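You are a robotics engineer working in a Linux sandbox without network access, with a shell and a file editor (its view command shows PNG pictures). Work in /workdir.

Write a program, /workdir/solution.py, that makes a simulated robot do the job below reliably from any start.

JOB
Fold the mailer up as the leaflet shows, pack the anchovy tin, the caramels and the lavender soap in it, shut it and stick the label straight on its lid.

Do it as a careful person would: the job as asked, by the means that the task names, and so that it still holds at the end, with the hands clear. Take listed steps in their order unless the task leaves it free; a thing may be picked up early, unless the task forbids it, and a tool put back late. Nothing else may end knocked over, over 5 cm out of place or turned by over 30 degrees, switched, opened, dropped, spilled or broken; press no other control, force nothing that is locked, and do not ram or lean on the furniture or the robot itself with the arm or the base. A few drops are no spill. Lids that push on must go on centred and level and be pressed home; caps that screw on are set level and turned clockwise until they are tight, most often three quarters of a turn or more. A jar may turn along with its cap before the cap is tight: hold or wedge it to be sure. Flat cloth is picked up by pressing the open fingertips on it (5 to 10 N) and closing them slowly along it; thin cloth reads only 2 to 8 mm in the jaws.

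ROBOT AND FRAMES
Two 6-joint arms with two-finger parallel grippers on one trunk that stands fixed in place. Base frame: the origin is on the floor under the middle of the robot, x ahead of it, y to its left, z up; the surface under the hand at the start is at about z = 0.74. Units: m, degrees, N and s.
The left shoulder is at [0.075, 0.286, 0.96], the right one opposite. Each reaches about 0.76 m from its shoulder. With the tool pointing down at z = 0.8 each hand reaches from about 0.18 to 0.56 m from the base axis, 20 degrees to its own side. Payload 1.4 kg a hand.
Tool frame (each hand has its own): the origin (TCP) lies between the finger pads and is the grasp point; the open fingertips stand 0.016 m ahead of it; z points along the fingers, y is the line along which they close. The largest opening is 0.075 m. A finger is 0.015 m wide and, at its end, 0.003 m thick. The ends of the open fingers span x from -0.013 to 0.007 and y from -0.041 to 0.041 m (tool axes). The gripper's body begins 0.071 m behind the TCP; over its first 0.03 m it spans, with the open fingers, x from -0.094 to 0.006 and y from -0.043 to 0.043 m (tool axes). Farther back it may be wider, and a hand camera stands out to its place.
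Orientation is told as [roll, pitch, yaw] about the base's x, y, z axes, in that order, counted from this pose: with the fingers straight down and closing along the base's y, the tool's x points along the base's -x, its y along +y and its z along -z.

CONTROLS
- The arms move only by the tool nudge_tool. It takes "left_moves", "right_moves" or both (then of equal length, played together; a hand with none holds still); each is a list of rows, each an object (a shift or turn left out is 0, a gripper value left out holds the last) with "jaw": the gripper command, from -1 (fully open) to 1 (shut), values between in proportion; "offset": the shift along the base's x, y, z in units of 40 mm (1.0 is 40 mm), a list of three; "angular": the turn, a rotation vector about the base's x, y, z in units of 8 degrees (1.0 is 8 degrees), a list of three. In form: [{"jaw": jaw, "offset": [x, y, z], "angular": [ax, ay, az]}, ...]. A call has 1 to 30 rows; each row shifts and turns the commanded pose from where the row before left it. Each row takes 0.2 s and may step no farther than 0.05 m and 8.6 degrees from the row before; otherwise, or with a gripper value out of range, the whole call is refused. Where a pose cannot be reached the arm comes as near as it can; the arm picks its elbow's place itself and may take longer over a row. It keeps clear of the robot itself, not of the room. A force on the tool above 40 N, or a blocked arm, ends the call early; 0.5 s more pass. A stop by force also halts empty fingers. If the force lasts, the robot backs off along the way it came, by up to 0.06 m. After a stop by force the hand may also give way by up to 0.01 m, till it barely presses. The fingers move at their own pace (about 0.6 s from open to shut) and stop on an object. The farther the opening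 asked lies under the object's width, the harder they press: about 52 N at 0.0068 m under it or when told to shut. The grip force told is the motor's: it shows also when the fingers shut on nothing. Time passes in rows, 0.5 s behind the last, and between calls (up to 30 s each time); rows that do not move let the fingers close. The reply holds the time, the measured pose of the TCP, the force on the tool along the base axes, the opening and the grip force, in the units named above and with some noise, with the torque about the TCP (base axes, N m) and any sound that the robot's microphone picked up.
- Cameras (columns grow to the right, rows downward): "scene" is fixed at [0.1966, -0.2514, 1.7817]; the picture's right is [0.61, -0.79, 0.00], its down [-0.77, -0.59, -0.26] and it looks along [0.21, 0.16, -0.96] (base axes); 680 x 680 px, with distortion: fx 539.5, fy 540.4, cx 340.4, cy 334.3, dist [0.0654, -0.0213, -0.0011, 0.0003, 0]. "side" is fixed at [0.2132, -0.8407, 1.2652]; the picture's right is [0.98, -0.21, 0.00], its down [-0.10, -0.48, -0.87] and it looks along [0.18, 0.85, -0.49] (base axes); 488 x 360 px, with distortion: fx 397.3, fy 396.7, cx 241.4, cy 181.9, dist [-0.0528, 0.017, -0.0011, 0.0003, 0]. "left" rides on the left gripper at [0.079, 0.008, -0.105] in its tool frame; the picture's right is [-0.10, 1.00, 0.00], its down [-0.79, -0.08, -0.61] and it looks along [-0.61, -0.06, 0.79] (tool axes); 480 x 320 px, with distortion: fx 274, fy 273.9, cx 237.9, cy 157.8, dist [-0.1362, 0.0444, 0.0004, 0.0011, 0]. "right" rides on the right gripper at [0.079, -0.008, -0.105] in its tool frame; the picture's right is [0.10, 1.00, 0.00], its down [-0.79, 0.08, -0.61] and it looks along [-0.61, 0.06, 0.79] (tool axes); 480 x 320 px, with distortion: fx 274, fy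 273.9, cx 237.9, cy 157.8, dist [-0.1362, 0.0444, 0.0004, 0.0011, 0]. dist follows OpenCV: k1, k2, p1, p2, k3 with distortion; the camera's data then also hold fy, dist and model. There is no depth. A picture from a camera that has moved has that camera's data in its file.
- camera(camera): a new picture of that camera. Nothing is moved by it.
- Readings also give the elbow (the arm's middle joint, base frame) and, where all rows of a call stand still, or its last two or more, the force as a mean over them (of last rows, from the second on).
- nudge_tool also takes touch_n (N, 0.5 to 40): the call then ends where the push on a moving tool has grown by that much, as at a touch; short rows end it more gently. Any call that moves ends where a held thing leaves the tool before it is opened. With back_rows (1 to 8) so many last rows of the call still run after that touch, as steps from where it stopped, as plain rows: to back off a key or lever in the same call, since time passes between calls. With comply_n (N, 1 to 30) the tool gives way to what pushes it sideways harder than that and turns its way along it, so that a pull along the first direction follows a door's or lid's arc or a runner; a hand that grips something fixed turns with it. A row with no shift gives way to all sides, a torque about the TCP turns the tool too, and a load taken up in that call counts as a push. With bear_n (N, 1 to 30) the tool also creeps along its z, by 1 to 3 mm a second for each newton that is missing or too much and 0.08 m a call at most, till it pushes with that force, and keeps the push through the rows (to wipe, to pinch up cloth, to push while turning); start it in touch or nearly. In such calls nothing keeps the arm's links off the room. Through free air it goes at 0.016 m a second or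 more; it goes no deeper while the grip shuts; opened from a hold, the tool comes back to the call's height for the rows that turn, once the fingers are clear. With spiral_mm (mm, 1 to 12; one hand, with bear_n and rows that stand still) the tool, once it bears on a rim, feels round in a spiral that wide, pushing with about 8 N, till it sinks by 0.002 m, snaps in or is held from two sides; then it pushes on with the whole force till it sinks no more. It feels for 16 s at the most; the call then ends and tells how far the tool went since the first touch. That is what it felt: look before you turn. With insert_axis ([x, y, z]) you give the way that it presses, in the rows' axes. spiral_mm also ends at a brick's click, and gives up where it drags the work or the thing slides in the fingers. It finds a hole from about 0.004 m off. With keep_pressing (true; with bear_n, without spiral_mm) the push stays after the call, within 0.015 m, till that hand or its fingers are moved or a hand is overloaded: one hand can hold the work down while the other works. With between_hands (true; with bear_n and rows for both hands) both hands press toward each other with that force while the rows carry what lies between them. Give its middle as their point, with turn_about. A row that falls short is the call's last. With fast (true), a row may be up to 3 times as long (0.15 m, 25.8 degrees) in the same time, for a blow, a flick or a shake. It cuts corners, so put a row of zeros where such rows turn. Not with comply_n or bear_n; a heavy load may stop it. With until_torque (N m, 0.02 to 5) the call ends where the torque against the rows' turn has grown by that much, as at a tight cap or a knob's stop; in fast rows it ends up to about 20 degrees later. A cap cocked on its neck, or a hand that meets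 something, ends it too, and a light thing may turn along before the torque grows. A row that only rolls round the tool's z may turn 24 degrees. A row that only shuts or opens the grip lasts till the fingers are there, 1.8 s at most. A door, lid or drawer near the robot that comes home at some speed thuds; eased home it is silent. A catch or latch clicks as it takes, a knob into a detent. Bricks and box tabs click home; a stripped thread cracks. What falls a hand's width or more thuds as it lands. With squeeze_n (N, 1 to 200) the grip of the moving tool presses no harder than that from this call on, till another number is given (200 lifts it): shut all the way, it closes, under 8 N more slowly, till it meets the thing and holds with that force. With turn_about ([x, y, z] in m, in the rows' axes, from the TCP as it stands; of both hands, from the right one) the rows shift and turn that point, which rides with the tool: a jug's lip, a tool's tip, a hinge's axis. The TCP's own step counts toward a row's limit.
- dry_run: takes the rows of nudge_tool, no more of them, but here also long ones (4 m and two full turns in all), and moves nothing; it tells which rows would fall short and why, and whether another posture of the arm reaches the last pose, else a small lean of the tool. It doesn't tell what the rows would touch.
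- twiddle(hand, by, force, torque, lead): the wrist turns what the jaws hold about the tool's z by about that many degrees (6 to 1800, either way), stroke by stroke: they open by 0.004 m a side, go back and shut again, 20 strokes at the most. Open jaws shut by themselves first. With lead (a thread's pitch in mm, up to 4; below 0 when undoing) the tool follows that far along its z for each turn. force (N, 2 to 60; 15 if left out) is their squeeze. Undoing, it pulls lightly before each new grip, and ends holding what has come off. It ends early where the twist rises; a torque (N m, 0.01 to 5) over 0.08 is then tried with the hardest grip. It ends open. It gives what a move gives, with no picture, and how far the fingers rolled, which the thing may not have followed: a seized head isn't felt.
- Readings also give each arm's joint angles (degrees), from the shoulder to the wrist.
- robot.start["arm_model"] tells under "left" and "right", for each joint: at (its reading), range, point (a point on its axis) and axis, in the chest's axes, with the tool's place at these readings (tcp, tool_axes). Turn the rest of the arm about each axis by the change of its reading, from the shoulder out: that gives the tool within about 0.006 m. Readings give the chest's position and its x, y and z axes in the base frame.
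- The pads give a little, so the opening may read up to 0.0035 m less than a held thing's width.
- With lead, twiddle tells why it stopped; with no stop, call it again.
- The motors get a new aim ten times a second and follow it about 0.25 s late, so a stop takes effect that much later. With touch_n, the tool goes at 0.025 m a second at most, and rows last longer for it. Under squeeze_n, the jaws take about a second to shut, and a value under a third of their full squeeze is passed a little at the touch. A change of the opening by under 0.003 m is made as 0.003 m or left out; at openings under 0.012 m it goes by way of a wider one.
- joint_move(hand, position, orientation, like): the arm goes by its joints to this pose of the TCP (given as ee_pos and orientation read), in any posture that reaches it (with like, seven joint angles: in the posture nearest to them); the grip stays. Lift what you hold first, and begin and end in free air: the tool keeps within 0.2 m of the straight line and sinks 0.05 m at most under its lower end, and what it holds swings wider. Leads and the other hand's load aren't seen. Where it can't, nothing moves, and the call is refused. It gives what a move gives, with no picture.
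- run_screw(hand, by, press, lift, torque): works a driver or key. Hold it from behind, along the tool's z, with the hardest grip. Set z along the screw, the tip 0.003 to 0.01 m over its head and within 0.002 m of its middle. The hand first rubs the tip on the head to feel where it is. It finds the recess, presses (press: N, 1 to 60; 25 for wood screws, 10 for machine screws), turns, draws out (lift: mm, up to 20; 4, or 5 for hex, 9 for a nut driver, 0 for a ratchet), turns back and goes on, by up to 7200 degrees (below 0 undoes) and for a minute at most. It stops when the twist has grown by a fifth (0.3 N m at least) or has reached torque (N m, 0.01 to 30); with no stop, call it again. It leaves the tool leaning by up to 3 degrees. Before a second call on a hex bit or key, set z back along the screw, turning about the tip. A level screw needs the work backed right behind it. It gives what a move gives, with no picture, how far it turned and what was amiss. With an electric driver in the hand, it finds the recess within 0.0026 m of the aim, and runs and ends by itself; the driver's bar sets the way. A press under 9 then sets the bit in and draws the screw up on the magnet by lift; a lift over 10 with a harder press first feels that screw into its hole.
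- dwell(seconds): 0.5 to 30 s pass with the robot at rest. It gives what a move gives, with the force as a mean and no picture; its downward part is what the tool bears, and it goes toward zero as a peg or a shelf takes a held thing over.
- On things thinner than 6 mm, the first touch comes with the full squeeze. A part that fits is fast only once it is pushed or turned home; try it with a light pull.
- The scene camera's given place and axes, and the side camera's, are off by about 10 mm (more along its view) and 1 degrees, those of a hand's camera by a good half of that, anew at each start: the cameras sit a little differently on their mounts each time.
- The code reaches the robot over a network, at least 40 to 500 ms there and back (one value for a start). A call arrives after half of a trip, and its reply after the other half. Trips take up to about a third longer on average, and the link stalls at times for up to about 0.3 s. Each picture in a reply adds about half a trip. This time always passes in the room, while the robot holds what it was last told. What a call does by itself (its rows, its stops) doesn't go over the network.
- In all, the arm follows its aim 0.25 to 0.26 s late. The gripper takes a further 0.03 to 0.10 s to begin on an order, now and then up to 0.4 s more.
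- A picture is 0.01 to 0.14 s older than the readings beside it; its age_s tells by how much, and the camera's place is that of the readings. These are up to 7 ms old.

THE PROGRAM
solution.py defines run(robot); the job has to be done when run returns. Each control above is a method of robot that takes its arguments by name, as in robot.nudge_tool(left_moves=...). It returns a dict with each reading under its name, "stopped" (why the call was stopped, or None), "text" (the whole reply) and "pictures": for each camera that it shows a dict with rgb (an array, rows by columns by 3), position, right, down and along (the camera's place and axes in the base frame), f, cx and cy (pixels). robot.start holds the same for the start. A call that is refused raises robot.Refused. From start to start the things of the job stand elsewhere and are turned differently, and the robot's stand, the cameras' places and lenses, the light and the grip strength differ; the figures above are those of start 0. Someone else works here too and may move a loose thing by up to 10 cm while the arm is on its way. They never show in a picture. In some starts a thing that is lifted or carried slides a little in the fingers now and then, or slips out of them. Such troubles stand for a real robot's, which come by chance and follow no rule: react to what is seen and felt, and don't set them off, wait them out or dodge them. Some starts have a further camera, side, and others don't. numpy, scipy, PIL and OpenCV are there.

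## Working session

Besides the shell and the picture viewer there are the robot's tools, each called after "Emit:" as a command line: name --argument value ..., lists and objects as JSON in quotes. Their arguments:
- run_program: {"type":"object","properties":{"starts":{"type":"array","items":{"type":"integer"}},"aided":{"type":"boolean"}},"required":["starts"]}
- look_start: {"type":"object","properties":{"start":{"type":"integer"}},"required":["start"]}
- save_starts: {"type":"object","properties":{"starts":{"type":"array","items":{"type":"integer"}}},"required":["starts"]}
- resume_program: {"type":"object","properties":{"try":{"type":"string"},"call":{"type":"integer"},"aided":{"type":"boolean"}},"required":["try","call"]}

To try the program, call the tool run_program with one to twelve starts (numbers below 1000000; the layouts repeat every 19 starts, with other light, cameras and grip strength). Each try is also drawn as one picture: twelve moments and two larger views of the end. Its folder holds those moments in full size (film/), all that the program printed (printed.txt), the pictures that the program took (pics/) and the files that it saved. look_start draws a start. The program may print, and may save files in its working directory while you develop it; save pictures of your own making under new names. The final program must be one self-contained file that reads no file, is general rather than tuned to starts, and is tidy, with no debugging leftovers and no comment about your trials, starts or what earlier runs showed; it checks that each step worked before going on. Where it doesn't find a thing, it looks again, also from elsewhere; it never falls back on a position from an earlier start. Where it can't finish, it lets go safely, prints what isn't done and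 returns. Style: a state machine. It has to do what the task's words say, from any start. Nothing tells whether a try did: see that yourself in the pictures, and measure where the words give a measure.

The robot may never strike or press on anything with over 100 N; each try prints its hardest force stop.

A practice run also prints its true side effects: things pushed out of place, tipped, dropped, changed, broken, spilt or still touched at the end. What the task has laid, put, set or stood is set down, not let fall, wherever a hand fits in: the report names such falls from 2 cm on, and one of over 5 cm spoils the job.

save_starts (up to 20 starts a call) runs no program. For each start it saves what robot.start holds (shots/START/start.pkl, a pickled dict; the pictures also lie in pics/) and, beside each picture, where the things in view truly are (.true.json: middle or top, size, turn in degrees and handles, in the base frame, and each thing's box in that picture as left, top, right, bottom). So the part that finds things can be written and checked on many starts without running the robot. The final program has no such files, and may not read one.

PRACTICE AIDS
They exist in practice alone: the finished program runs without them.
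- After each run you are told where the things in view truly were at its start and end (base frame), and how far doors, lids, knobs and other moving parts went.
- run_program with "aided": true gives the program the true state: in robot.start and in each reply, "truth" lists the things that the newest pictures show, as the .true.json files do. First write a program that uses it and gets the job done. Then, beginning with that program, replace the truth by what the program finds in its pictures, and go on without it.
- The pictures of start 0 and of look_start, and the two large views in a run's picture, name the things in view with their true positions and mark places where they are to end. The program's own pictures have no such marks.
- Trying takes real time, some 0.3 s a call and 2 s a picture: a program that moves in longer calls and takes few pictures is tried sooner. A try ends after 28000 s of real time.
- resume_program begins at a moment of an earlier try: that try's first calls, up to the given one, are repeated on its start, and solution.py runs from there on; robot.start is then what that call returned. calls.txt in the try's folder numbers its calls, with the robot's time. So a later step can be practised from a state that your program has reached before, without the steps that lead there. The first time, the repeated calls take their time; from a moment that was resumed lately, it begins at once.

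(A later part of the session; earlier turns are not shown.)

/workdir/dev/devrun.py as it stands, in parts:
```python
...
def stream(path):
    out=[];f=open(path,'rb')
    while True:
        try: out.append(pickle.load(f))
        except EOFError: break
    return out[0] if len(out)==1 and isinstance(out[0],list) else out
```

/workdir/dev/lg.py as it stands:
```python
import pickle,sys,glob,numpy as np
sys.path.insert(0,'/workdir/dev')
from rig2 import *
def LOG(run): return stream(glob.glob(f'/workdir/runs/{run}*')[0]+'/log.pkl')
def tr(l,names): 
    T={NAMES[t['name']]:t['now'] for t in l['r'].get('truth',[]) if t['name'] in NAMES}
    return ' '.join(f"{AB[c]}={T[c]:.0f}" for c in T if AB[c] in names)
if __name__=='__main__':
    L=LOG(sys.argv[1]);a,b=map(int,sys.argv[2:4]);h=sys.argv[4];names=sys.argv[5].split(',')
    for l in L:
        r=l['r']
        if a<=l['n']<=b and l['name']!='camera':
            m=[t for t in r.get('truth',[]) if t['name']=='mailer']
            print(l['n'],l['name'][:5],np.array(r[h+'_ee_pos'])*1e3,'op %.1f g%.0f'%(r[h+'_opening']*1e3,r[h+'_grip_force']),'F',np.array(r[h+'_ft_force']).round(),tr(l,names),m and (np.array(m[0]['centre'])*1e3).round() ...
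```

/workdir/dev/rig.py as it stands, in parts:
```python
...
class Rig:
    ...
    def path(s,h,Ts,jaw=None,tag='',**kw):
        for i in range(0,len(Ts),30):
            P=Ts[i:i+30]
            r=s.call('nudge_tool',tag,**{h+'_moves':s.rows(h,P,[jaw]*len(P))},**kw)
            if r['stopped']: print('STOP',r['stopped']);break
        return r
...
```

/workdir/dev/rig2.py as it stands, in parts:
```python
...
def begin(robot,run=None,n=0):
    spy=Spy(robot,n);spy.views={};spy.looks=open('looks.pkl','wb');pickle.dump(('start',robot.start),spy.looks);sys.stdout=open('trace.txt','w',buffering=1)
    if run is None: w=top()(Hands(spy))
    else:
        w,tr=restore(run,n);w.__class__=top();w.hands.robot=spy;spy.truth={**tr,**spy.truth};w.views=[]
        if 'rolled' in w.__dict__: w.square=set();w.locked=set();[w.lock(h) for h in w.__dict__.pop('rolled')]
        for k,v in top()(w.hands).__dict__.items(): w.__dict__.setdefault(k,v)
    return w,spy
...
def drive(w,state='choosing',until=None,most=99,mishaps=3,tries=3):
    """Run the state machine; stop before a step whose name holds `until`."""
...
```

```bash
cd /workdir; cat src/z_job.py; cat src/d_base.py
```

```text
# ---------------------------------------------------------------- the job

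# A step: whether it is done, its moves, the choices of arguments for them, and how far creases may be folded afterwards.
Step = namedtuple("Step", "name done moves ways ranges")
ATTEMPTS, MISHAPS = 5, 30
# For each kind of crease: its first and its greatest fold, the angle to which it should spring back, and the least that will do.
FOLDS = {"back": (150, 160, 86, 74), "front": (152, 160, 86, 74), "ear": (142, 158, 86, 66), "wing": (155, 165, 92, 74),
         "tuck": (105, 125, 55, 38)}


class Job(Planner):
    """The state machine. Each state is a method that gives the next state."""

    def __init__(self, hands):
        super().__init__(hands)
        self.step, self.way, self.attempts, self.mishaps, self.surveyed = None, None, Counter(), 0, False

    def further(self, crease):
        """How far to fold a crease for it to spring back as it should."""
        first, most, aim, _ = FOLDS[crease.split()[-1]]
        last = self.folds.get(crease, 0.0)
        return first if last < first else min(last + max(aim - self.angles[crease], 0.0) / 0.55, most)

    def stays(self, crease, short):
        """Whether a crease is no more than so many degrees short of its angle, or will do and can't be folded farther."""
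        _, most, aim, least = FOLDS[crease.split()[-1]]
        return self.angles[crease] > (least if self.folds.get(crease, 0.0) >= most else aim - short)

    def agenda(self):
        """The steps in their order."""
        a, further, stays, sides = self.angles, self.further, self.stays, ("right", "left")
        begun = bool(self.locked) or max(a[c] for c in CREASES if "ear" in c) > 30
        back = {("back",): (20, 116), ("lid",): (-16, 24), **{(h + " wing",): (-8, 32) for h in HANDS},
                **{(h + " back ear",): (-24, 12) for h in HANDS}}
        steps = [Step("crease the front and back walls", min(a["front"], a["back"]) > 24, "crease_walls", [(h,) for h in sides],
                      {("back",): (0, 72), ("front",): (0, 72)}),
                 Step("raise the back wall", a["back"] > 43, "overfold_back", [(h, 105) for h in HANDS], back),
                 Step("stand the back wall up", begun or stays("back", 5), "overfold_back", [(h, further("back")) for h in HANDS], back),
                 Step("stand the front wall up", begun or stays("front", 5), "overfold_front", [(h, further("front")) for h in sides],
                      {("front",): (20, 116), **{(h + " front ear",): (-24, 12) for h in HANDS}})]
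        for hand, end in (("right", "front"), ("left", "front"), ("right", "back"), ("left", "back")):
            ear = f"{hand} {end} ear"
            steps.append(Step(f"fold the {ear} in", a[hand + " outer"] > 35 or stays(ear, 11), "fold_ear",
                              [(hand, end, further(ear))], {(ear,): (-20, 120)}))
        for hand in sides:
            bends = {(hand + " outer",): (0, 96), (hand + " top", hand + " inner"): (0, 30)}
            steps.append(Step(f"raise the {hand} side", a[hand + " outer"] > 35, "raise_side", [(hand,)], bends))
            steps.append(Step(f"roll the {hand} side in", hand in self.locked, "roll_side", [(hand, twist) for twist in (3, 12)],
                              {(hand + " outer",): (0, 96), (hand + " top",): (0, 92), (hand + " inner",): (0, 116),
                               ("front",): (68, 96), ("back",): (68, 96)}))
        steps += [Step(f"pack the {name}", name in self.stowed, "pack", [(name,)], {}) for name in GOODS]
        for hand in sides:
            wing = hand + " wing"
            steps.append(Step(f"fold the {wing} in", a["lid"] > 60 or stays(wing, 11), "fold_wing", [(hand, further(wing))],
                              {("lid",): (-20, 28), (wing,): (0, 120)}))
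        steps.append(Step("crease the tuck flap", a["lid"] > 60 or stays("tuck", 10), "crease_tuck", [(further("tuck"),)],
                          {("lid",): (-20, 28), ("tuck",): (0, 100)}))
        steps.append(Step("shut the lid", a["lid"] > 85, "shut_lid", [(110,)], {("lid",): (0, 96)}))
        steps.append(Step("stick the label on", self.labelled, "stick_label", [self.label_grip()], {}))
        return steps

    def withdraw(self, hand):
        """Ease any push, let go of the card, and draw back; a load stays in the jaws."""
        arm = self.hands[hand]
        if hand in self.loads and self.hands.carrying and not self.holding(self.carried):
            self.release(hand, 0.075)
        self.hands.ease(hand)
        if hand not in self.loads and arm.opening > 0.0015:
            self.hands.grip(hand, jaws_at(min(arm.opening + 0.02, 0.075)), squeeze_n=200)
        arm.contact, router = TIP, self.router(hand)
        if arm.tip[2] < TABLE + 0.14:
            ways = [shifted(arm.goal, 0.07 * unit(way)) for way in (-arm.goal[:3, 2], UP - arm.goal[:3, 2], UP, arm.points[0] - arm.tip)]
            self.hands.go(hand, max(ways, key=lambda T: router.room(line(arm.goal, T, 0.01)).sum()), step=0.012)

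    # ------------------------------------------------------------ states

    def surveying(self):
        self.survey()
        self.surveyed = True
        return "choosing"

    def choosing(self):
        self.step = next((step for step in self.agenda() if not step.done), None)
        if self.step is None:
            return "finishing"
        self.attempts[self.step.name] += 1
        return "arranging" if self.attempts[self.step.name] <= ATTEMPTS else "finishing"

    def arranging(self):
        enough = LEAST * max(1, self.attempts[self.step.name]) if self.way else np.inf
        self.way = self.arrange([step for step in self.agenda() if not step.done], enough)
        return "working"

    def working(self):
        self.trace(f"== {self.step.name} {self.way}")
        getattr(self, self.step.moves)(*self.way)
        return "checking"

    def checking(self):
        for hand in HANDS:
            self.park(hand)
        self.expect(self.check(self.step.ranges, 0.005), "the mailer can't be seen")
        if self.step.moves == "roll_side" and self.attempts[self.step.name] > 1 and self.angles[self.way[0] + " outer"] > 82:
            self.lock(self.way[0])
        return "choosing"

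    def recovering(self):
        """Get the hands clear, and find out how things stand."""
        self.mishaps += 1
        if self.mishaps > MISHAPS:
            return "finishing"
        if not self.surveyed:
            return "surveying"
        for move in (self.withdraw, self.park):
            for hand in sorted(HANDS, key=lambda h: h == self.holder):
                with suppress(Trouble):
                    move(hand)
        if not self.reassess(self.step.ranges):
            self.seek(["mailer"])
        loose = [name for name in GOODS if name not in self.stowed and not (self.hands.carrying and name == self.carried)]
        lost = [thing for thing in ["feeder"] * (not self.peeled) + loose if not self.locate(thing, 0.003)]
        if lost:
            self.seek(lost)
        return "choosing"

    def finishing(self):
        for hand in HANDS:
            with suppress(Trouble, self.hands.robot.Refused):
                self.rise(hand, 0.1)
                self.park(hand) if self.surveyed else self.stand_aside(hand)
        left = [step.name for step in self.agenda() if not step.done] if self.surveyed else ["find the things"]
        print("Not done: " + "; ".join(left) if left else "The mailer is folded, packed, shut and labelled.")

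    def advance(self, state):
        """Go through one state. Gives the next, or None at the end."""
        try:
            return getattr(self, state)()
        except (Trouble, self.hands.robot.Refused) as trouble:
            print(f"While {state}: {trouble}")
            if isinstance(trouble, Moved) and self.step:
                self.attempts[self.step.name] -= 0.75
            return "recovering"


def run(robot):
    job, state = Job(Hands(robot)), "surveying"
    while state:
        state = job.advance(state)


# ---------------------------------------------------------------- looking and getting about

AHEAD, LEFT = np.array([1.0, 0.0, 0.0]), np.array([0.0, 1.0, 0.0])
SPINE = np.array([0.007, 0.0, 0.016])  # the end of the fingers' straight edge
AREAS = {"mailer": (0.18, 0.62, -0.3, 0.38), "feeder": (0.25, 0.8, -0.65, 0.2), "leaflet": (0.5, 0.95, -0.4, 0.5),
         **{name: (0.15, 0.8, -0.62, 0.68) for name in GOODS}}
YAWS = {"mailer": np.arange(0, 360, 6), "feeder": np.arange(-70, 71, 10), "leaflet": np.arange(-32, 33, 4),
        **{name: np.arange(0, 180, 15) for name in GOODS}}


class Moved(Trouble):
    """A thing is no longer where the hand set out for."""


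def jaws_at(opening):
    return 1 - 2 * opening / 0.075


def sided(hand, yaw, ahead, leftward):
    """Tool axes as given for work on the left side, mirrored for the right."""
    return aim(SIDE[hand] * yaw, ahead, SIDE[hand] * leftward)


def agreement(marks, name):
    """How many marks of a thing or a panel the pictures should show, and the share of them that they do."""
    agreed = [ok for *owners, ok in marks if name in owners]
    return len(agreed), sum(agreed) / max(len(agreed), 1)


class Worker:
    """Looks at the things and moves the hands among them. Poses called local are in the mailer's frame."""

    def __init__(self, hands):
        self.hands, self.sight = hands, Sight(hands)
        self.angles, self.square = dict.fromkeys(CREASES, 0.0), set()
        self.loads, self.edges, self.views, self.marks = {}, [], [], []

    @property
    def box(self):
        return self.sight.pose("mailer")

    def expect(self, condition, otherwise):
        if not condition:
            raise Trouble(otherwise)

    def trace(self, text, hand=None, tip=TIP):
        pass

    # ------------------------------------------------------------ looking

    def take_views(self, cameras=None):
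        """New pictures; a hand that presses on something is bent, and takes none."""
        self.views = [self.sight.view(c) for c in cameras or self.sight.cameras if c not in HANDS or length(self.hands[c].push) < 5]

    def tell_creases(self):
        self.sight.state[STATE["creases"]] = np.radians([self.angles[c] for c in CREASES])

    def fit(self, things, slack):
        """Fit to the newest pictures; slack holds the creases that are in more doubt than usual."""
        self.tell_creases()
        return self.sight.fit(self.views, things, [0.5 if c in self.square else slack.get(c, 2.0 if self.angles[c] else 0.7) for c in CREASES])

    def search(self, thing, near=False):
        """Search the newest pictures for a thing: near its last place, or all over."""
        area, yaws, height = AREAS.get(thing), YAWS.get(thing), TABLE
        if near:
            x, y, height = self.sight.pose(thing)[:3, 3]
            area = (x - 0.14, x + 0.14, y - 0.14, y + 0.14)
            yaws = heading(self.sight.pose(thing)) + np.arange(-60, 61, 6) if thing in ("mailer", "label") else yaws
        self.tell_creases()
        pose, match = self.sight.find(self.views, thing, area, yaws, height)
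        self.trace(f"search {thing} {match:.2f}")
        return pose if match > (0.2 if thing == "leaflet" else 0.45) else None

    def locate(self, thing, stirred=0.0, slack={}, anywhere=False):
        """Measure a thing in the newest pictures, where it may have shifted by so much.

        Gives the share of its edges that agree, or 0 if it wasn't seen.
        """
        sight, tries = self.sight, []
        for searching in (False, True):
            kept, known = (sight.state.copy(), sight.doubt.copy(), dict(sight.heights)), thing in sight.heights
            pose = self.search(thing, known and not anywhere) if searching else sight.pose(thing) if known else None
            if pose is not None:
                shift = 0.012 if searching else stirred
                sight.suppose(thing, pose, shift, shift * (300 if thing == "mailer" else 700))
                state, doubt, marks = self.fit([thing], slack)
                count, share = agreement(marks, thing)
                self.trace(f"locate {thing} {count} {share:.2f}")
                if count >= 8:
                    tries.append((share - 0.1 * searching, pose, state, doubt, marks))
            sight.state, sight.doubt, sight.heights = kept
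            if tries and tries[-1][0] > 0.72:
                break
        share, pose, state, doubt, self.marks = max(tries, key=lambda t: t[0], default=(0,) * 5)
        if share < 0.45:
            return 0.0
        sight.heights[thing] = pose[2, 3]
        sight.accept(state, doubt)
        if thing == "mailer":
            for crease, angle in zip(CREASES, np.degrees(state[STATE["creases"]])):
                if crease not in self.square and (self.angles[crease] or crease in slack):
                    self.angles[crease] = angle
        return share

    def look(self, stirred=0.003, slack={}, cameras=None):
        """Look at the mailer. Tells whether it was seen."""
        self.take_views(cameras)
        return self.locate("mailer", stirred, slack)

    def measure(self, creases, low, high):
        """Find in the newest pictures how far some creases, which bend alike, are folded."""
        self.tell_creases()
        step, expected = 4.0 / len(creases), self.angles[creases[0]]
        angles = np.arange(low, high + 1.0, step) + 1e-3
        best = angles[(self.sight.scan(self.views, creases, angles, step, creases[0]) - 0.04 * abs(angles - expected)).argmax()]
        new, old = self.sight.scan(self.views, creases, [best, expected], step, "floor")
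        self.trace(f"scan {creases[0]} {expected:.0f} {best:.0f} {new - old:.0f}")
        if new - old > 0.05 * abs(best - expected):
            self.angles.update(dict.fromkeys(creases, best))

    def check(self, ranges, stirred=0.003):
        """Look at the mailer after work on some creases; ranges tells for each group how far it may be folded now."""
        self.take_views()
        return self.assess(ranges, stirred)

    def assess(self, ranges, stirred):
        """Measure the creases that were worked on, and any other whose panel isn't where it should be."""
        ranges = {group: span for group, span in ranges.items() if group[0] not in self.square}
        worked = [crease for group in ranges for crease in group]
        seen = self.locate("mailer", stirred, dict.fromkeys(worked, 6.0))
        for group, span in ranges.items():
            self.measure(group, *span)
        seen = self.locate("mailer", 0.001 if seen else stirred, dict.fromkeys(worked, 2.5))
        counts = {c: agreement(self.marks, c) for c in CREASES if seen and c not in worked and c not in self.square
                  and not ("ear" in c and self.angles[c.split()[0] + " outer"] > 35)}
        strays = [crease for crease, (count, share) in counts.items() if count >= 10 and share < 0.45]
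        for crease in strays:
            self.measure((crease,), -20 * ("ear" in crease), 116)
        return self.locate("mailer", 0.001, dict.fromkeys(strays, 2.5)) if strays else seen

    def reassess(self, ranges):
        """Look at the mailer after a mishap: till its sides are up, it may lie on its floor or on its back."""
        sight, outcomes = self.sight, []
        self.take_views()
        for root in ("floor", "back") if 3 < max(self.angles["back"], 90 * (("back",) in ranges)) else ("floor",):
            kept = sight.state.copy(), sight.doubt.copy(), dict(self.angles)
            sight.root = root
            outcomes.append((self.assess(ranges, 0.008) + 0.03 * (root == "floor"), root, sight.state, sight.doubt, self.angles))
            sight.state, sight.doubt, self.angles = kept
            if outcomes[0][0] > 0.85:
                break
        share, sight.root, state, doubt, self.angles = max(outcomes, key=lambda outcome: outcome[0])
        sight.accept(state, doubt)
        return share > 0.4

    # ------------------------------------------------------------ getting about

    def solid(self, thing):
        """A slab that covers a thing other than the mailer."""
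        pose = self.sight.pose(thing)
        if thing == "feeder":
            return Slab(pose, np.vstack([FEEDER, LABEL]), FEEDER_TOP + 0.002)
        if thing == "leaflet":
            return Slab(pose @ LEAFLET @ frame(-0.05 * UP), rectangle(0.3, 0.425) + [0.148, 0], 0.05)
        return Slab(pose, rectangle(*GOODS[thing]["size"][:2]), GOODS[thing]["size"][2])

    def solids(self, *but):
        return [self.solid(thing) for thing in self.sight.heights if thing not in ("mailer", "label") + but]

    def panels(self):
        """The local pose of each panel."""
        poses = folded(self.angles)
        return {name: inverse(poses[self.sight.root]) @ poses[name] for name in PANELS}

    def outline(self):
        """Local points along the edges of the panels."""
        panels = self.panels()
        return np.vstack([place(panels[p.name], np.vstack([p.corners, p.marks[1::3, :3]])) for p in PARTS if p.thing == "mailer"])

    def router(self, hand, jaw=None, but=()):
        opening = self.hands[hand].opening if jaw is None else 0.075 * (1 - jaw) / 2
        raised = [Slab(self.box @ T, PANELS[name][3], CARD) for name, T in self.panels().items() if abs(T[2, 2] - 1) + abs(T[2, 3]) > 0.003]
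        return Router(self.hands, hand, raised + self.solids(*but), opening, self.loads.get(hand))

    def rise(self, hand, height):
        """Lift a hand to a height: straight up, or where its arm is stretched, toward the shoulder."""
        arm = self.hands[hand]
        lift, inward = TABLE + height - place(arm.goal, TIP)[2], unit((arm.points[0] - arm.goal[:3, 3]) * [1, 1, 0])
        if lift > 0.002:
            ends = [shifted(arm.goal, lift * (UP + share * inward)) for share in (0, 0.3, 0.7)]
            self.hands.go(hand, max(ends, key=lambda T: min(arm.slack(arm.posture(T)), 0.0)))

    def travel(self, hand, pose, height, jaw=None):
        """To a pose, by way of a height over the table."""
        self.rise(hand, min(height, 0.1))
        self.hands.anchor(hand)
        router, fall = self.router(hand, jaw), max(0.0, TABLE + height - place(pose, TIP)[2])
        ways = [way * fall * share for share in (1, 0.5) for way in (UP, UP / 2 + pose[:3, 2] / min(2 * pose[2, 2], -1), pose[:3, 2] / min(pose[2, 2], -0.5))]
        above = max((shifted(pose, way) for way in ways), key=lambda T: min(0.012, router.room(line(pose, T, 0.02)).min()))
        self.trace(f"room {hand[0]} {router.room(line(pose, above, 0.02) + [pose]).min() * 1e3:.0f}")
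        self.hands.go(hand, *router.route(above), pose, jaw=jaw, rest=1, free=True)

    def reach(self, hand, local, height, jaw=None):
        self.travel(hand, self.box @ local, height, jaw)

    def approach(self, hand, local, height, jaw=None):
        """Travel to a local pose, and make sure there that the mailer has stayed."""
        aimed = self.box @ local
        self.reach(hand, local, height, jaw)
        seen = self.look(cameras=["scene", *HANDS]) or self.look(0.01)
        if not seen or length((self.box @ local - aimed)[:3, 3]) > 0.012:
            raise Moved("the mailer has moved")
        if length(gap(self.box @ local, self.hands[hand].goal)[:3]) > 0.0015:
            self.go(hand, local, step=0.004, rest=1, free=True)

    def park(self, hand):
        """Wait beside the mailer, with the camera on it."""
        x, y = self.box[:2, 3]
        pose = tip_at([max(x - 0.07, 0.29), y + SIDE[hand] * 0.25, TABLE + 0.16], sided(hand, -25, 8, -14))
        if length(gap(pose, self.hands[hand].goal)) > 0.04:
            self.travel(hand, pose, 0.12)

    def go(self, hand, *poses, push=None, **options):
        """Straight lines through local poses, with a local push."""
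        self.hands.go(hand, *[self.box @ T for T in poses], push=None if push is None else self.box[:3, :3] @ push, **options)

    def follow(self, paths, jaws=None, pushes={}, **options):
        """Paths of local poses, with local pushes."""
        self.hands.follow({h: [self.box @ T for T in path] for h, path in paths.items()}, jaws,
                          pushes={h: np.asarray(p) @ self.box[:3, :3].T for h, p in pushes.items()}, **options)

    def press(self, hand, push, rows=3):
        self.hands.press(hand, self.box[:3, :3] @ push, rows)

    def take_along(self, hands, shifts):
        """Move a thing on which these hands press over the table, by a stack of ever greater shifts, and lift off it."""
        arms = {h: self.hands[h] for h in hands}
        paths = {h: shifts @ tip_at(place(arm.pose, arm.contact), arm.goal[:3, :3], arm.contact) for h, arm in arms.items()}
        drags = {h: 2 * unit(np.gradient(place(paths[h], arm.contact), axis=0) + 1e-9) for h, arm in arms.items()}
        self.hands.follow(paths, pushes={h: drags[h] - 4 * UP for h in arms}, rest=2)
        for _ in range(4):
            lags = [(place(arm.goal, arm.contact) - place(arm.pose, arm.contact)) * [1, 1, 0] for arm in arms.values()]
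            self.trace(f"lags {np.array(lags)[:, :2].ravel() * 1e3}")
            if max(map(length, lags)) < 0.003:
                break
            for arm, lag in zip(arms.values(), lags):
                arm.push = 2 * lag / max(length(lag), 0.004) - 4 * UP
            self.hands.send({h: [arm.correct()] * 3 for h, arm in arms.items()})
        self.hands.follow({h: [arm.goal] * 2 for h, arm in arms.items()}, pushes=dict.fromkeys(arms, -3 * UP))
        self.hands.follow({h: line(arm.goal, shifted(arm.goal, 0.025 * UP), 0.008) for h, arm in arms.items()})
        for arm in arms.values():
            arm.contact = TIP

    # ------------------------------------------------------------ the survey

    def stand_aside(self, hand, x=0.28, y=0.5):
        pose = tip_at([x, SIDE[hand] * y, TABLE + 0.23], sided(hand, 0, 0, 0))
        self.hands.anchor(hand)
        jaw = None if hand in self.loads else OPEN
        self.hands.go(hand, *self.router(hand, jaw).route(pose), jaw=jaw, rest=1, free=True)

    def calibrate(self, hand):
        """Look at the blank from many sides, which tells the errors of the arm and of its camera."""
        views, mount = [], self.sight.view(hand).mount
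        for swing in ((0, 0, 0), (-40, 22, 5), (-95, 8, -12), (-55, -6, -38), (0, 25, -20), (35, 8, -48), (85, 0, -35), (50, -10, -15)):
            R, router = sided(hand, *swing), self.router(hand, OPEN)
            ray = R @ unit([-0.42, 0, 1])
            target = place(self.box, [0.05, 0, 0])
            poses = [tip_at(target + shift - far * ray, R, mount[:3, 3]) for far in (0.3, 0.35)
                     for shift in np.array([(x, SIDE[hand] * y, 0) for y in (0, 0.06, 0.12) for x in (0, -0.05, 0.05, -0.1)])]
            poses = [T for T, room in zip(poses, router.room(poses)) if room > 0.025 and place(T, TIP)[2] > TABLE + 0.115]
            if poses:
                self.hands.go(hand, *router.route(poses[0]), rest=1, free=True)
                self.look(cameras=[hand], stirred=0.0001)
                views += self.views
        self.expect(len(views) > 3, f"the {hand} hand can't look at the blank")
        self.sight.find_fingertips(hand, views)

    def seek(self, things):
        """Find things, from one place after another till all are found."""
        for x, y in ((0.28, 0.5), (0.26, 0.34), (0.24, 0.57), (0.37, 0.24)):
            for hand in sorted(HANDS, key=lambda h: -SIDE[h] * self.hands[h].tip[1]):
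                self.stand_aside(hand, x, y)
            self.take_views()
            self.edges = max(self.edges, self.sight.table_edges(self.views[0]), key=len)
            if "leaflet" in things and self.search("leaflet") is not None:
                self.sight.suppose("leaflet", self.search("leaflet"))
            things = [t for t in things if not (t in self.sight.heights if t == "leaflet" else self.locate(t, 0.004, anywhere=True))]
            if not things:
                return
        self.expect(things == ["leaflet"], f"not found: {', '.join(things)}")

    def survey(self):
        self.hands.limber()
        self.seek(["mailer"])
        for hand in HANDS:
            self.calibrate(hand)
            self.stand_aside(hand)
        self.seek(["mailer", "feeder", "leaflet", *GOODS])
```

```bash
cd /workdir; cat > dev/res.sh <<'EOF'
#!/bin/bash
# res.sh RUN_start CALL "drive args"
cat > /workdir/solution.py <<EOT
import sys; sys.path.insert(0,'/workdir/dev')
from rig2 import *
def run(robot):
    w,spy=begin(robot,'$1',$2); drive(w,$3)
EOT
cat /workdir/solution.py
EOF
chmod +x dev/res.sh; dev/res.sh 077_start5 549 "most=1"; cat dev/devrun.py; cat dev/lk.py
```

```text
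import sys; sys.path.insert(0,'/workdir/dev')
from rig2 import *
def run(robot):
    w,spy=begin(robot,'077_start5',549); drive(w,most=1)
"""Development harness: loads src/*.py into one namespace, logs calls, snapshots for resuming."""
import glob, pickle, sys, types, os, numpy as np
def load_src():
    if 'sol' in sys.modules: return sys.modules['sol']
    m=types.ModuleType('sol');sys.modules['sol']=m
    for f in sorted(glob.glob('/workdir/src/*.py')):
        exec(compile(open(f).read(),f,'exec'),m.__dict__)
    return m
S=load_src()
np.set_printoptions(precision=1,suppress=True,linewidth=200)
class Spy:
    """Wraps the robot: counts calls, keeps truth, logs."""
    def __init__(s,robot,n=0):
        s._r=robot;s.start=robot.start;s.Refused=robot.Refused;s.n=n;s.log=open('log.pkl','wb');s.truth={t['name']:t for t in robot.start.get('truth',[])};s.fresh=set(s.truth);s.hook=None
    def __getattr__(s,name):
        def f(**kw):
            r=getattr(s._r,name)(**kw);s.n+=1
            for t in r.get('truth',[]): s.truth[t['name']]=t
            s.fresh={t['name'] for t in r.get('truth',[])}
            for t in r.get('truth',[]):
                w=t['name'].split()
                if w[-1]=='ear' and f'mailer {w[2]} wall' not in s.fresh and f'mailer {w[2]} wall' in s.truth and abs(t['axis'][2])>0.3:
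                    a=np.array(t['axis'])*np.sign(t['axis'][2]);n=f'mailer {w[2]} wall';y=np.radians(s.truth['mailer']['yaw']+90)
                    s.truth[n]={**s.truth[n],'now':np.degrees(np.arctan2(a[2],(a[0]*np.cos(y)+a[1]*np.sin(y))*(1 if w[2]=='back' else -1)))};s.fresh.add(n)
            pickle.dump(dict(n=s.n,name=name,kw=kw,r={k:v for k,v in r.items() if k!='pictures'}),s.log);s.log.flush()
            if r.get('stopped'): print(f'   [{s.n}] STOPPED',r['stopped'])
            for l in r['text'].split('\n'):
                if l.split(':')[0] in ('sound','heard','sounds','note') or 'short' in l: print(f'   [{s.n}] >>',l[:200])
            return r
        return f
    def angles(s):
        ab=lambda n:''.join(w[0] for w in n.split()[1:]).upper()
        return ' '.join(f"{ab(n)}={t['now']:.0f}{'' if n in s.fresh else '?'}" for n,t in sorted(s.truth.items()) if 'now' in t and abs(t['now'])>2.5)
    def box(s):
        m=s.truth.get('mailer');return m and '%.0f %.0f %.0f y%.0f t%.0f'%(*np.array(m['centre'])*1e3,m['yaw']+90,m['tilt'])
def snap(obj,hands):
    spy=hands.robot;hands.robot=None
    pickle.dump(obj,open(f'ctx_{spy.n}.pkl','wb'));hands.robot=spy
    print(f'--- snapshot at call {spy.n}')
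def restore(run,n):
    return pickle.load(open(glob.glob(f'/workdir/runs/{run}')[0]+f'/ctx_{n}.pkl','rb'))
def show(hs,h,msg='',B=None):
    a=hs[h];B=np.eye(4) if B is None else B
    tip=S.place(S.inverse(B),a.tip)*1e3;m=a.miss()
    print(f"[{hs.robot.n}] {msg} {h[0]} tip {tip} miss {B[:3,:3].T@m[:3]*1e3} felt {B[:3,:3].T@a.felt()} | {hs.robot.angles()} | {hs.robot.box()}")
def TOP():
    c=S.Folder
    while c.__subclasses__(): c=c.__subclasses__()[0]
    return c

def stream(path):
    out=[];f=open(path,'rb')
    while True:
        try: out.append(pickle.load(f))
        except EOFError: break
    return out[0] if len(out)==1 and isinstance(out[0],list) else out
"""lk.py RUN_start [nth..]: crease angles through each roll attempt"""
from lg import *
import re
run=sys.argv[1];L={l['n']:l for l in stream(f'/workdir/runs/{run}/log.pkl')};T=open(f'/workdir/runs/{run}/trace.txt').read().split('\n');k=0;on=False;pick=list(map(int,sys.argv[2:]))
for t in T:
    m=re.match(r'\s*\[(\d+)\] (.*)',t)
    if not m: continue
    n,s=int(m[1]),m[2]
    if s.startswith('=='):
        if on: print()
        on=False
        if 'roll' in s:
            k+=1;on=not pick or k in pick;h=s.split()[3]
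            if on: print(run,n,h,end=': ')
    if not on: continue
    if s.startswith(('rolled','pinched','home','pressed')) and n in L and (not s.startswith('wedged') or s.split()[1] in 'lr'):
        A={NAMES[t['name']]:t['now'] for t in L[n]['r'].get('truth',[]) if t['name'] in NAMES};f=lambda c:'%.0f'%A[h+' '+c] if h+' '+c in A else '?'
        print(s.split()[0][0]+(s.split()[1] if s.startswith('swept') and s.split()[1] not in 'lr' else '')+':'+'/'.join(f(c) for c in('outer','top','inner')),end=' ')
    if 'click' in s: print('CLICK',end=' ')
    if 'STOPPED' in s: print('STOP',end=' ')
print()
```

Emit:
resume_program --try "077_start5" --call 549 --aided true

```text
start 5: the program ran to its end; ended at 975 s after 51 calls; force stops 1, the hardest at 42 N; side effects: none; picture: runs/079_start5/film.png
truly, at the start (base frame, m): mailer middle [0.387, -0.059, 0.741], turned -102.0 degrees; anchovy tin middle [0.393, 0.273, 0.749], turned -74.0 degrees; mailer inside top [0.391, -0.06, 0.743], turned -102.0 degrees; caramels middle [0.613, 0.199, 0.749], turned 107.0 degrees; lavender soap middle [0.326, -0.37, 0.749], turned 77.0 degrees; label middle [0.448, -0.416, 0.815], turned -95.0 degrees; mailer left front ear middle [0.326, 0.078, 0.741], turned to -0.0 degrees (shut 90.0, open 0.0); mailer front wall middle [0.299, -0.04, 0.741], turned to 0.0 degrees (shut 90.0, open 0.0); mailer left outer wall middle [0.415, 0.068, 0.741], turned to -0.0 degrees (shut 90.0, open 0.0); mailer right front ear middle [0.274, -0.159, 0.741], turned to -0.0 degrees (shut 90.0, open 0.0); mailer left wall top middle [0.422, 0.102, 0.741], turned to 0.0 degrees (shut 90.0, open 0.0); mailer right outer wall middle [0.359, -0.186, 0.741], turned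 to -0.0 degrees (shut 90.0, open 0.0); mailer right wall top middle [0.352, -0.22, 0.741], turned to 0.0 degrees (shut 90.0, open 0.0); mailer left inner wall middle [0.429, 0.135, 0.741], turned to 0.0 degrees (shut 90.0, open 0.0); mailer right inner wall middle [0.345, -0.254, 0.741], turned to 0.0 degrees (shut 90.0, open 0.0); mailer right back ear middle [0.448, -0.197, 0.741], turned to 0.0 degrees (shut 90.0, open 0.0)
truly, at the end (base frame, m): mailer middle [0.356, -0.076, 0.741], turned -86.0 degrees; anchovy tin middle [0.344, 0.448, 0.749], turned -74.0 degrees; mailer inside top [0.36, -0.076, 0.743], turned -86.0 degrees; caramels middle [0.613, 0.199, 0.749], turned 107.0 degrees; lavender soap middle [0.326, -0.37, 0.749], turned 77.0 degrees; label middle [0.448, -0.416, 0.815], turned -95.0 degrees; mailer right wall top middle [0.366, -0.213, 0.794], turned to 39.0 degrees (shut 90.0, open 0.0); mailer right inner wall middle [0.364, -0.183, 0.806], turned to 73.2 degrees (shut 90.0, open 0.0); mailer right lid wing middle [0.445, -0.18, 0.861], turned to 0.0 degrees (shut 90.0, open 0.0); mailer right front ear middle [0.326, -0.177, 0.775], turned to 83.3 degrees (shut 90.0, open 0.0); mailer right outer wall middle [0.365, -0.194, 0.766], turned to 51.6 degrees (shut 90.0, open 0.0); mailer right back ear middle [0.402, -0.171, 0.776], turned to 83.1 degrees (shut 90.0, open 0.0); mailer left inner wall middle [0.342, 0.122, 0.744], turned to 1.1 degrees (shut 90.0, open 0.0); mailer lid middle [0.437, -0.07, 0.86], turned to 0.4 degrees (shut 90.0, open 0.0); mailer front wall middle [0.293, -0.081, 0.772], turned to 82.5 degrees (shut 90.0, open 0.0); mailer tuck flap middle [0.452, -0.069, 0.944], turned to 0.0 degrees (shut 90.0, open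 0.0)
truly, parts that move: mailer left front ear turns from 90 (shut) to 0 (open) degrees: -0 at the start, -0 to 97.8 on the way, 67.6 at the end; mailer front wall turns from 90 (shut) to 0 (open) degrees: 0 at the start, 0 to 92.3 on the way, 82.5 at the end; mailer left outer wall turns from 90 (shut) to 0 (open) degrees: -0 at the start, -0 to 11.5 on the way, 0.6 at the end; mailer right front ear turns from 90 (shut) to 0 (open) degrees: -0 at the start, -0 to 90 on the way, 83.3 at the end; mailer left wall top turns from 90 (shut) to 0 (open) degrees: 0 at the start, 0 to 2 on the way, 1.1 at the end; mailer right outer wall turns from 90 (shut) to 0 (open) degrees: -0 at the start, -0 to 90.4 on the way, 51.6 at the end; mailer right wall top turns from 90 (shut) to 0 (open) degrees: 0 at the start, 0 to 70.3 on the way, 39 at the end; mailer left inner wall turns from 90 (shut) to 0 (open) degrees: 0 at the start, 0 to 1.1 on the way, 1.1 at the end
```

```bash
cd /workdir; python dev/lk.py 079_start5; cut -c1-220 runs/079_start5/trace.txt | tail -50; ls runs/079_start5/pics
```

```text
079_start5 549 right: r:53/1/28 r:73/2/28 r:90/6/35 r:90/15/50 r:90/35/54 STOP r:90/33/87 STOP r:90/36/115 r:90/35/119 r:90/34/122 r:90/32/122 p:90/46/125 p:90/52/122 p:90/61/119 p:90/66/114 p:90/68/112 p:90/70/110 STOP 
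  [561] SEE mailer  386 -1 y0.8 err -7 7 0.8 F=93(92) B=88(79) RT=13(1) RI=15(28) 1.3s
  [563] rolled [150, 76, 189, 37] 0.0548 r [  -8.4 -167.1   57.3] miss [ 0.4 -2.4 -0.8] felt [-0.6 -0.4  0.5]
  [564] rolled [122, 85, 161, 46] 0.0548 r [  -8.5 -139.    66.1] miss [ 0.5 -2.5 -0.6] felt [-0.3  0.3 -0. ]
  [565] rolled [92, 85, 131, 46] 0.0548 r [  -9.3 -109.7   65.9] miss [ 1.3 -1.8 -0.4] felt [-0.1  1.7 -1.6]
  [566] rolled [86, 80, 116, 50] 0.042 r [  -9.3 -101.6   64.7] miss [1.3 0.6 0.3] felt [ 1.3  4.7 -5.4]
  [567] rolled [84, 73, 102, 55] 0.0256 r [ -9.4 -92.5  64.7] miss [ 1.4 -0.5 -0.7] felt [ 1.1  3.8 -5.9]
   [568] STOPPED stopped in row 4 (right hand): the held thing left the tool; the commanded pose is now the measured one
  [569] rolled [84, 64, 100, 53] 0.0194 r [ -8.3 -92.4  62.3] miss [ 2.3  0.4 -3.8] felt [ 0.7  2.9 -4.8]
   [570] STOPPED stopped in row 4 (right hand): the held thing left the tool; the commanded pose is now the measured one
  [571] rolled [83, 54, 100, 48] 0.0166 r [ -2.3 -89.8  54. ] miss [ 0.3 -1.7 -3. ] felt [ 1.2  3.1 -7.4]
  [572] rolled [78, 41, 100, 38] 0.0216 r [  0.8 -86.7  41.2] miss [ 5.2 -2.3 -1.7] felt [ 3.1  2.1 -9.2]
  [573] rolled [72, 26, 101, 26] 0.0292 r [  8.7 -83.   22.7] miss [ 7.3 -3.5  3.3] felt [ 1.8 -0.1 -4.4]
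  [574] rolled [68, 14, 101, 14] 0.0324 r [ 17.1 -82.6  10.6] miss [ 7.9 -1.9  3.4] felt [ 2.3 -0.3 -3.7]
  [575] pinched 0.0172 r [ 17.4 -89.1  10.4] miss [ 7.6 -5.4  3.6] felt [ 1.3 -1.2 -2.6]
  [576] pressed 0 0.0136 r [-41.  -92.4  77.2] miss [ 6.  -2.1 -2.2] felt [ 4.4 -0.1 -5.4]
  [577] pressed 8 0.0096 [ 2.3 48.1  0.3] r [-39.3 -94.4  75.2] miss [ 4.3 -0.1 -8.2] felt [  8.7   2.5 -21.9]
  [579] pressed 14 0.0096 [ 2.3 48.3  0. ] r [-39.5 -95.   74.3] miss [ 4.5  0.5 -7.3] felt [  8.6   2.6 -28.6]
  [581] pressed 20 0.0096 [ 2.4 48.1 -0.1] r [-41.3 -96.4  70.5] miss [ 6.3  1.9 -3.5] felt [  7.6   2.1 -33.7]
  [583] pressed 26 0.0096 [ 2.6 47.8 -0.5] r [-43.  -98.   69.1] miss [ 8.   3.5 -2.1] felt [  7.7   2.3 -40. ]
   [585] STOPPED stopped in row 3 (right hand): the force on the tool passed its limit at 42 N (the readings are from after the stop); the commanded pose is now the measured one
  !! stopped in row 3 (right hand): the force on the tool passed its limit at 42 N (the readings are from after the stop); the commanded pose is now the measured one ['go', 'go', 'follow', 'send', 'play']
While working: stopped in row 3 (right hand): the force on the tool passed its limit at 42 N (the readings are from after the stop); the commanded pose is now the measured one
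  [593] room r 84
  [595] room l 83
  [600] locate mailer 553 0.03
  [600] search mailer 1.05
  [600] locate mailer 502 0.72
  [600] SEE mailer  351 -70 y5.3 err -5 6 1.3 F=83(82) B=81(80) RO=98(52) RT=90(39) RI=90(73) 2.6s
  [600] scan right outer 98 48 38
  [600] scan right top 90 32 60
  [600] scan right inner 90 88 5
  [600] scan front 83 80 11
  [600] scan back 81 80 10
  [600] locate mailer 508 0.83
  [600] SEE mailer  350 -70 y5.3 err -6 6 1.3 LBE=83 RO=52(52) RT=29(39) RI=85(73) 0.3s
  [600] scan left front ear 86 68 25
  [600] scan left back ear 83 72 24
  [600] locate mailer 513 0.92
  [600] SEE mailer  350 -70 y5.3 err -6 6 1.3 LFE=70 LBE=73 RT=30(39) RI=85(73) 0.3s
  [600] locate feeder 107 0.93
  [600] SEE feeder  448 -407 y-3.6 err -0 9 1.4 0.1s
  [600] locate anchovy tin 21 0.95
  [600] SEE anchovy tin  327 449 y106.9 err -17 1 0.9 0.0s
  [600] locate caramels 39 0.95
  [600] SEE caramels  601 208 y108.1 err -12 9 1.1 0.1s
  [600] locate lavender soap 64 1.00
  [600] SEE lavender soap  325 -363 y78.4 err -1 7 1.4 0.1s
--- snapshot at call 600
END arranging 600 148s 13:05 BW=80 FW=82 LBE=71? LFE=68? LLW=5? RBE=83 RFE=83 RIW=73 ROW=52 RWT=39 | 356 -76 741 y4 t0
cpu 9s mem 142MB
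602_right.json
602_right.png
605_scene.json
605_scene.png
606_left.json
606_left.png
607_right.json
607_right.png
613_scene.json
613_scene.png
614_right.json
614_right.png
631_side.json
631_side.png
633_side.json
633_side.png
635_side.json
635_side.png
637_side.json
637_side.png
651_scene.json
651_scene.png
652_side.json
652_side.png
653_left.json
653_left.png
654_right.json
654_right.png
```

```bash
cd /workdir; cat dev/crop.py | head -20; python - <<'EOF'
import cv2,numpy as np
ims=[cv2.imread(f'/workdir/runs/079_start5/pics/{n}_side.png') for n in (631,633,635,637)]
print(ims[0].shape)
cv2.imwrite('/workdir/pics/palm.png',np.vstack([np.hstack([cv2.resize(i[40:260,130:380],None,fx=2.4,fy=2.4,interpolation=cv2.INTER_CUBIC) for i in ims[k:k+2]]) for k in (0,2)]))
EOF
```

```text
import sys,glob,cv2,numpy as np
run,cam,x0,y0,x1,y1,k,cols=sys.argv[1],sys.argv[2],*map(int,sys.argv[3:9])
fs=sorted(glob.glob(glob.glob(f'/workdir/runs/{int(run):03d}_*')[0]+f'/pics/*_{cam}.png'));ims=[]
for f in fs:
    im=cv2.resize(cv2.imread(f)[y0:y1,x0:x1],None,fx=k,fy=k,interpolation=cv2.INTER_CUBIC);cv2.putText(im,f[-len(cam)-8:-len(cam)-5],(3,16),0,.55,(0,0,255),2);ims.append(im)
while len(ims)%cols: ims.append(ims[0]*0)
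cv2.imwrite('/workdir/pics/m.png',np.vstack([np.hstack(ims[i:i+cols]) for i in range(0,len(ims),cols)]))
(360, 488, 3)
```

View /workdir/pics/palm.png

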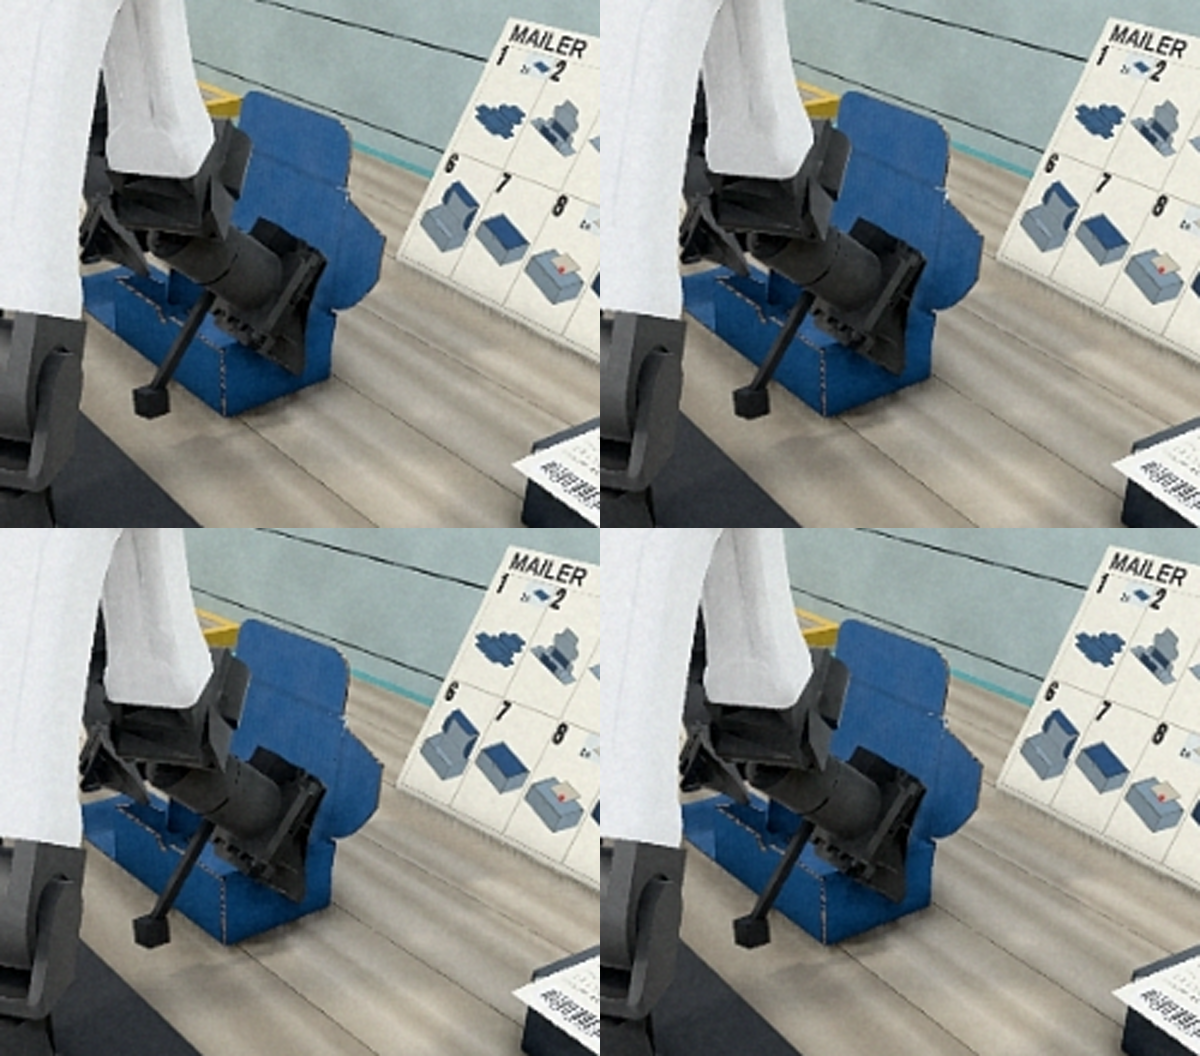

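```bash
cd /workdir; cat src/b_mailer.py; cat > dev/clk.py <<'EOF'
"""All clicks in all runs: crease angles and forces in the calls before"""
import glob,pickle,sys,numpy as np
sys.path.insert(0,'/workdir/dev')
from devrun import stream
np.set_printoptions(precision=0,suppress=True,linewidth=200)
for f in sorted(glob.glob('/workdir/runs/*/log.pkl')):
    try: L=stream(f)
    except Exception as e: continue
    for i,l in enumerate(L):
        if not isinstance(l,dict) or 'r' not in l: continue
        if 'click' in l['r'].get('text',''):
            out=[]
            mv=[h for h in('left','right') if l['kw'].get(h+'_moves')]
            for k in L[max(0,i-3):i+2]:
                A={t['name']:t.get('now') for t in k['r'].get('truth',[])}
                if not A: continue
                s=''
                for h in('left','right'):
                    v=[A.get(f'mailer {h} {n}') for n in('outer wall','wall top','inner wall')]
                    if any(x is not None and x>45 for x in v[1:]) and not all(x is None or abs(x-90)<1.5 for x in v): s+=h[0]+'/'.join('?' if x is None else '%.0f'%x for x in v)
                s+=''.join(f" {h[0]}Fz{k['r'][h+'_ft_force'][2]:.0f}o{k['r'][h+'_opening']*1e3:.0f}" for h in mv if h+'_ft_force' in k['r'])
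                out.append(('*' if k is l else '')+s)
            print(f.split('/')[-2],l['n'],' | '.join(out))
EOF
python dev/clk.py | cut -c1-230
```

```text
# ---------------------------------------------------------------- the things
# The mailer's own frame: origin under the middle of the floor panel, x toward the lid, y to the left, z up.

CARD = 0.0028
UP = np.array([0.0, 0.0, 1.0])


def mirrored(half):
    return half + [(x, -y) for x, y in half[::-1]]


def cut_blank():
    """Each panel as (parent, point on its crease, direction away from the crease, outline on the flat blank)."""
    notch = [(-120.8 + 11 * np.cos(a), 11 * np.sin(a)) for a in np.radians([22, 56, 90])]
    tuck = [(236.8, 81.5), (274, 81.5), (286, 77), (292.8, 62)]
    ear = [(61, 95), (61, 148), (103.5, 148), (117.8, 122.5), (119, 95)]
    wing = [(124, 87.5), (128, 100), (136.8, 112), (173.5, 140), (210.5, 140), (229.5, 87.5)]
    panels = {
        "floor": (None, (0, 0), (1, 0), mirrored([(-59, 98.3), (59, 98.3)])),
        "front": ("floor", (-59, 0), (-1, 0), mirrored(notch + [(-120.8, 95), (-59, 95)])),
        "back": ("floor", (59, 0), (1, 0), mirrored([(59, 95), (122.2, 95)])),
        "lid": ("back", (122.2, 0), (1, 0), mirrored([(122.2, 87.5), (236.8, 87.5)])),
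        "tuck": ("lid", (236.8, 0), (1, 0), mirrored(tuck)),
    }
    for hand, s in SIDE.items():
        sided = {
            "front ear": ("front", 95, [(-x, y) for x, y in ear]),
            "back ear": ("back", 95, ear),
            "wing": ("lid", 87.5, wing),
            "outer": ("floor", 98.3, [(-59.8, 98.3), (-59.8, 161.3), (59.8, 161.3), (59.8, 98.3)]),
            "top": (hand + " outer", 161.3, [(-56, 161.3), (-56, 168.2), (56, 168.2), (56, 161.3)]),
            "inner": (hand + " top", 168.2, [(-56, 168.2), (-53, 227), (53, 227), (56, 168.2)]),
        }
        for name, (parent, crease, outline) in sided.items():
            panels[f"{hand} {name}"] = (parent, (0, s * crease), (0, s), [(x, s * y) for x, y in outline])
    return {name: (parent, np.r_[np.array(point) / 1000, CARD / 2], np.r_[out, 0.0], np.array(outline) / 1000)
            for name, (parent, point, out, outline) in panels.items()}


PANELS = cut_blank()


def folded(angles):
    """For each panel, the pose that takes points of the flat blank to their folded place."""
    poses = {None: np.eye(4)}
    for name, (parent, point, out, _) in PANELS.items():
        R = turn(np.array([out[1], -out[0], 0]) * np.radians(angles.get(name, 0.0)))
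        poses[name] = poses[parent] @ frame(point - R @ point, R)
    return poses


def hinges(panel):
    """The creases between a panel and the floor."""
    return [] if panel == "floor" else [panel] + hinges(PANELS[panel][0])


def rectangle(length, width):
    return np.array([(1, 1), (-1, 1), (-1, -1), (1, -1)]) * [length / 2, width / 2]


CREASES = [name for name in PANELS if name != "floor"]
GOODS = {
    "anchovy tin": {"size": (0.092, 0.048, 0.018), "hand": "left", "bed": 0.054, "lean": 10},
    "caramels": {"size": (0.085, 0.042, 0.018), "hand": "left", "bed": -0.057, "lean": -10},
    "lavender soap": {"size": (0.062, 0.040, 0.018), "hand": "right", "bed": -0.003, "lean": 0},
}
LABEL = rectangle(0.092, 0.091)  # in the feeder's frame, whose x points from the label's free end into the feeder
FEEDER, FEEDER_TOP = rectangle(0.118, 0.12) + [0.036, 0], 0.075
LEAFLET = frame(R=ry(-59))  # the sheet, in the frame of the middle of its lower edge
048_start5 395 r90/71/109 rFz-1o9 | r90/71/109 rFz1o10 | r90/71/109 rFz7o10 | *r90/80/100 rFz13o10 | r90/80/100 rFz0o10
054_start5 492 l90/72/108r90/92/87 lFz4o9 | l90/72/108r90/92/87 lFz16o9 | l90/77/103r90/92/87 lFz21o9 | *l90/81/100r90/92/87 lFz26o9 | l90/81/100r90/92/87 lFz-0o9
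075_start5 654 r90/73/107 rFz-0o9 | r90/73/107 rFz1o9 | r90/76/104 rFz14o9 | *r90/81/100 rFz17o10 | r90/81/100 rFz4o9
076_start9 667 r90/76/104 rFz19o9 | r90/76/104 rFz26o9 | r90/80/100 rFz28o9 | *r90/80/100 rFz-0o9 | r90/80/99 rFz0o16
076_start9 775 l90/79/101r90/94/87 lFz12o9 | l90/79/101r90/94/87 lFz19o9 | l90/80/101r90/94/87 lFz26o9 | *l90/80/100r90/94/87 lFz29o9 | l90/80/100r90/94/87 lFz1o9
077_start11 696 r90/61/119 lFz1o0 rFz8o27 | r90/65/115 lFz2o0 rFz13o27 | r90/67/113 lFz4o0 rFz5o27 | *r90/81/99 lFz1o0 rFz20o28 | r90/81/99 lFz2o0 rFz18o28
077_start13 909 r90/61/119 lFz2o0 rFz13o28 | r90/61/118 lFz3o0 rFz7o28 | r90/78/102 lFz2o0 rFz17o28 | *r90/80/100 lFz3o0 rFz4o28 | r90/80/100 lFz2o0 rFz17o28
077_start8 847 r90/70/110 lFz2o0 rFz8o27 | r90/70/110 lFz2o0 rFz12o27 | r90/73/107 lFz3o0 rFz8o27 | *r90/82/98 lFz0o0 rFz1o26 | r90/82/98 lFz2o0 rFz8o26
077_start9 604 r90/74/106 lFz1o0 rFz6o28 | r90/74/106 lFz2o0 rFz9o28 | r90/74/106 lFz2o0 rFz7o28 | *r90/80/100 lFz2o0 rFz19o28 | r90/80/100 lFz2o0 rFz16o28
```

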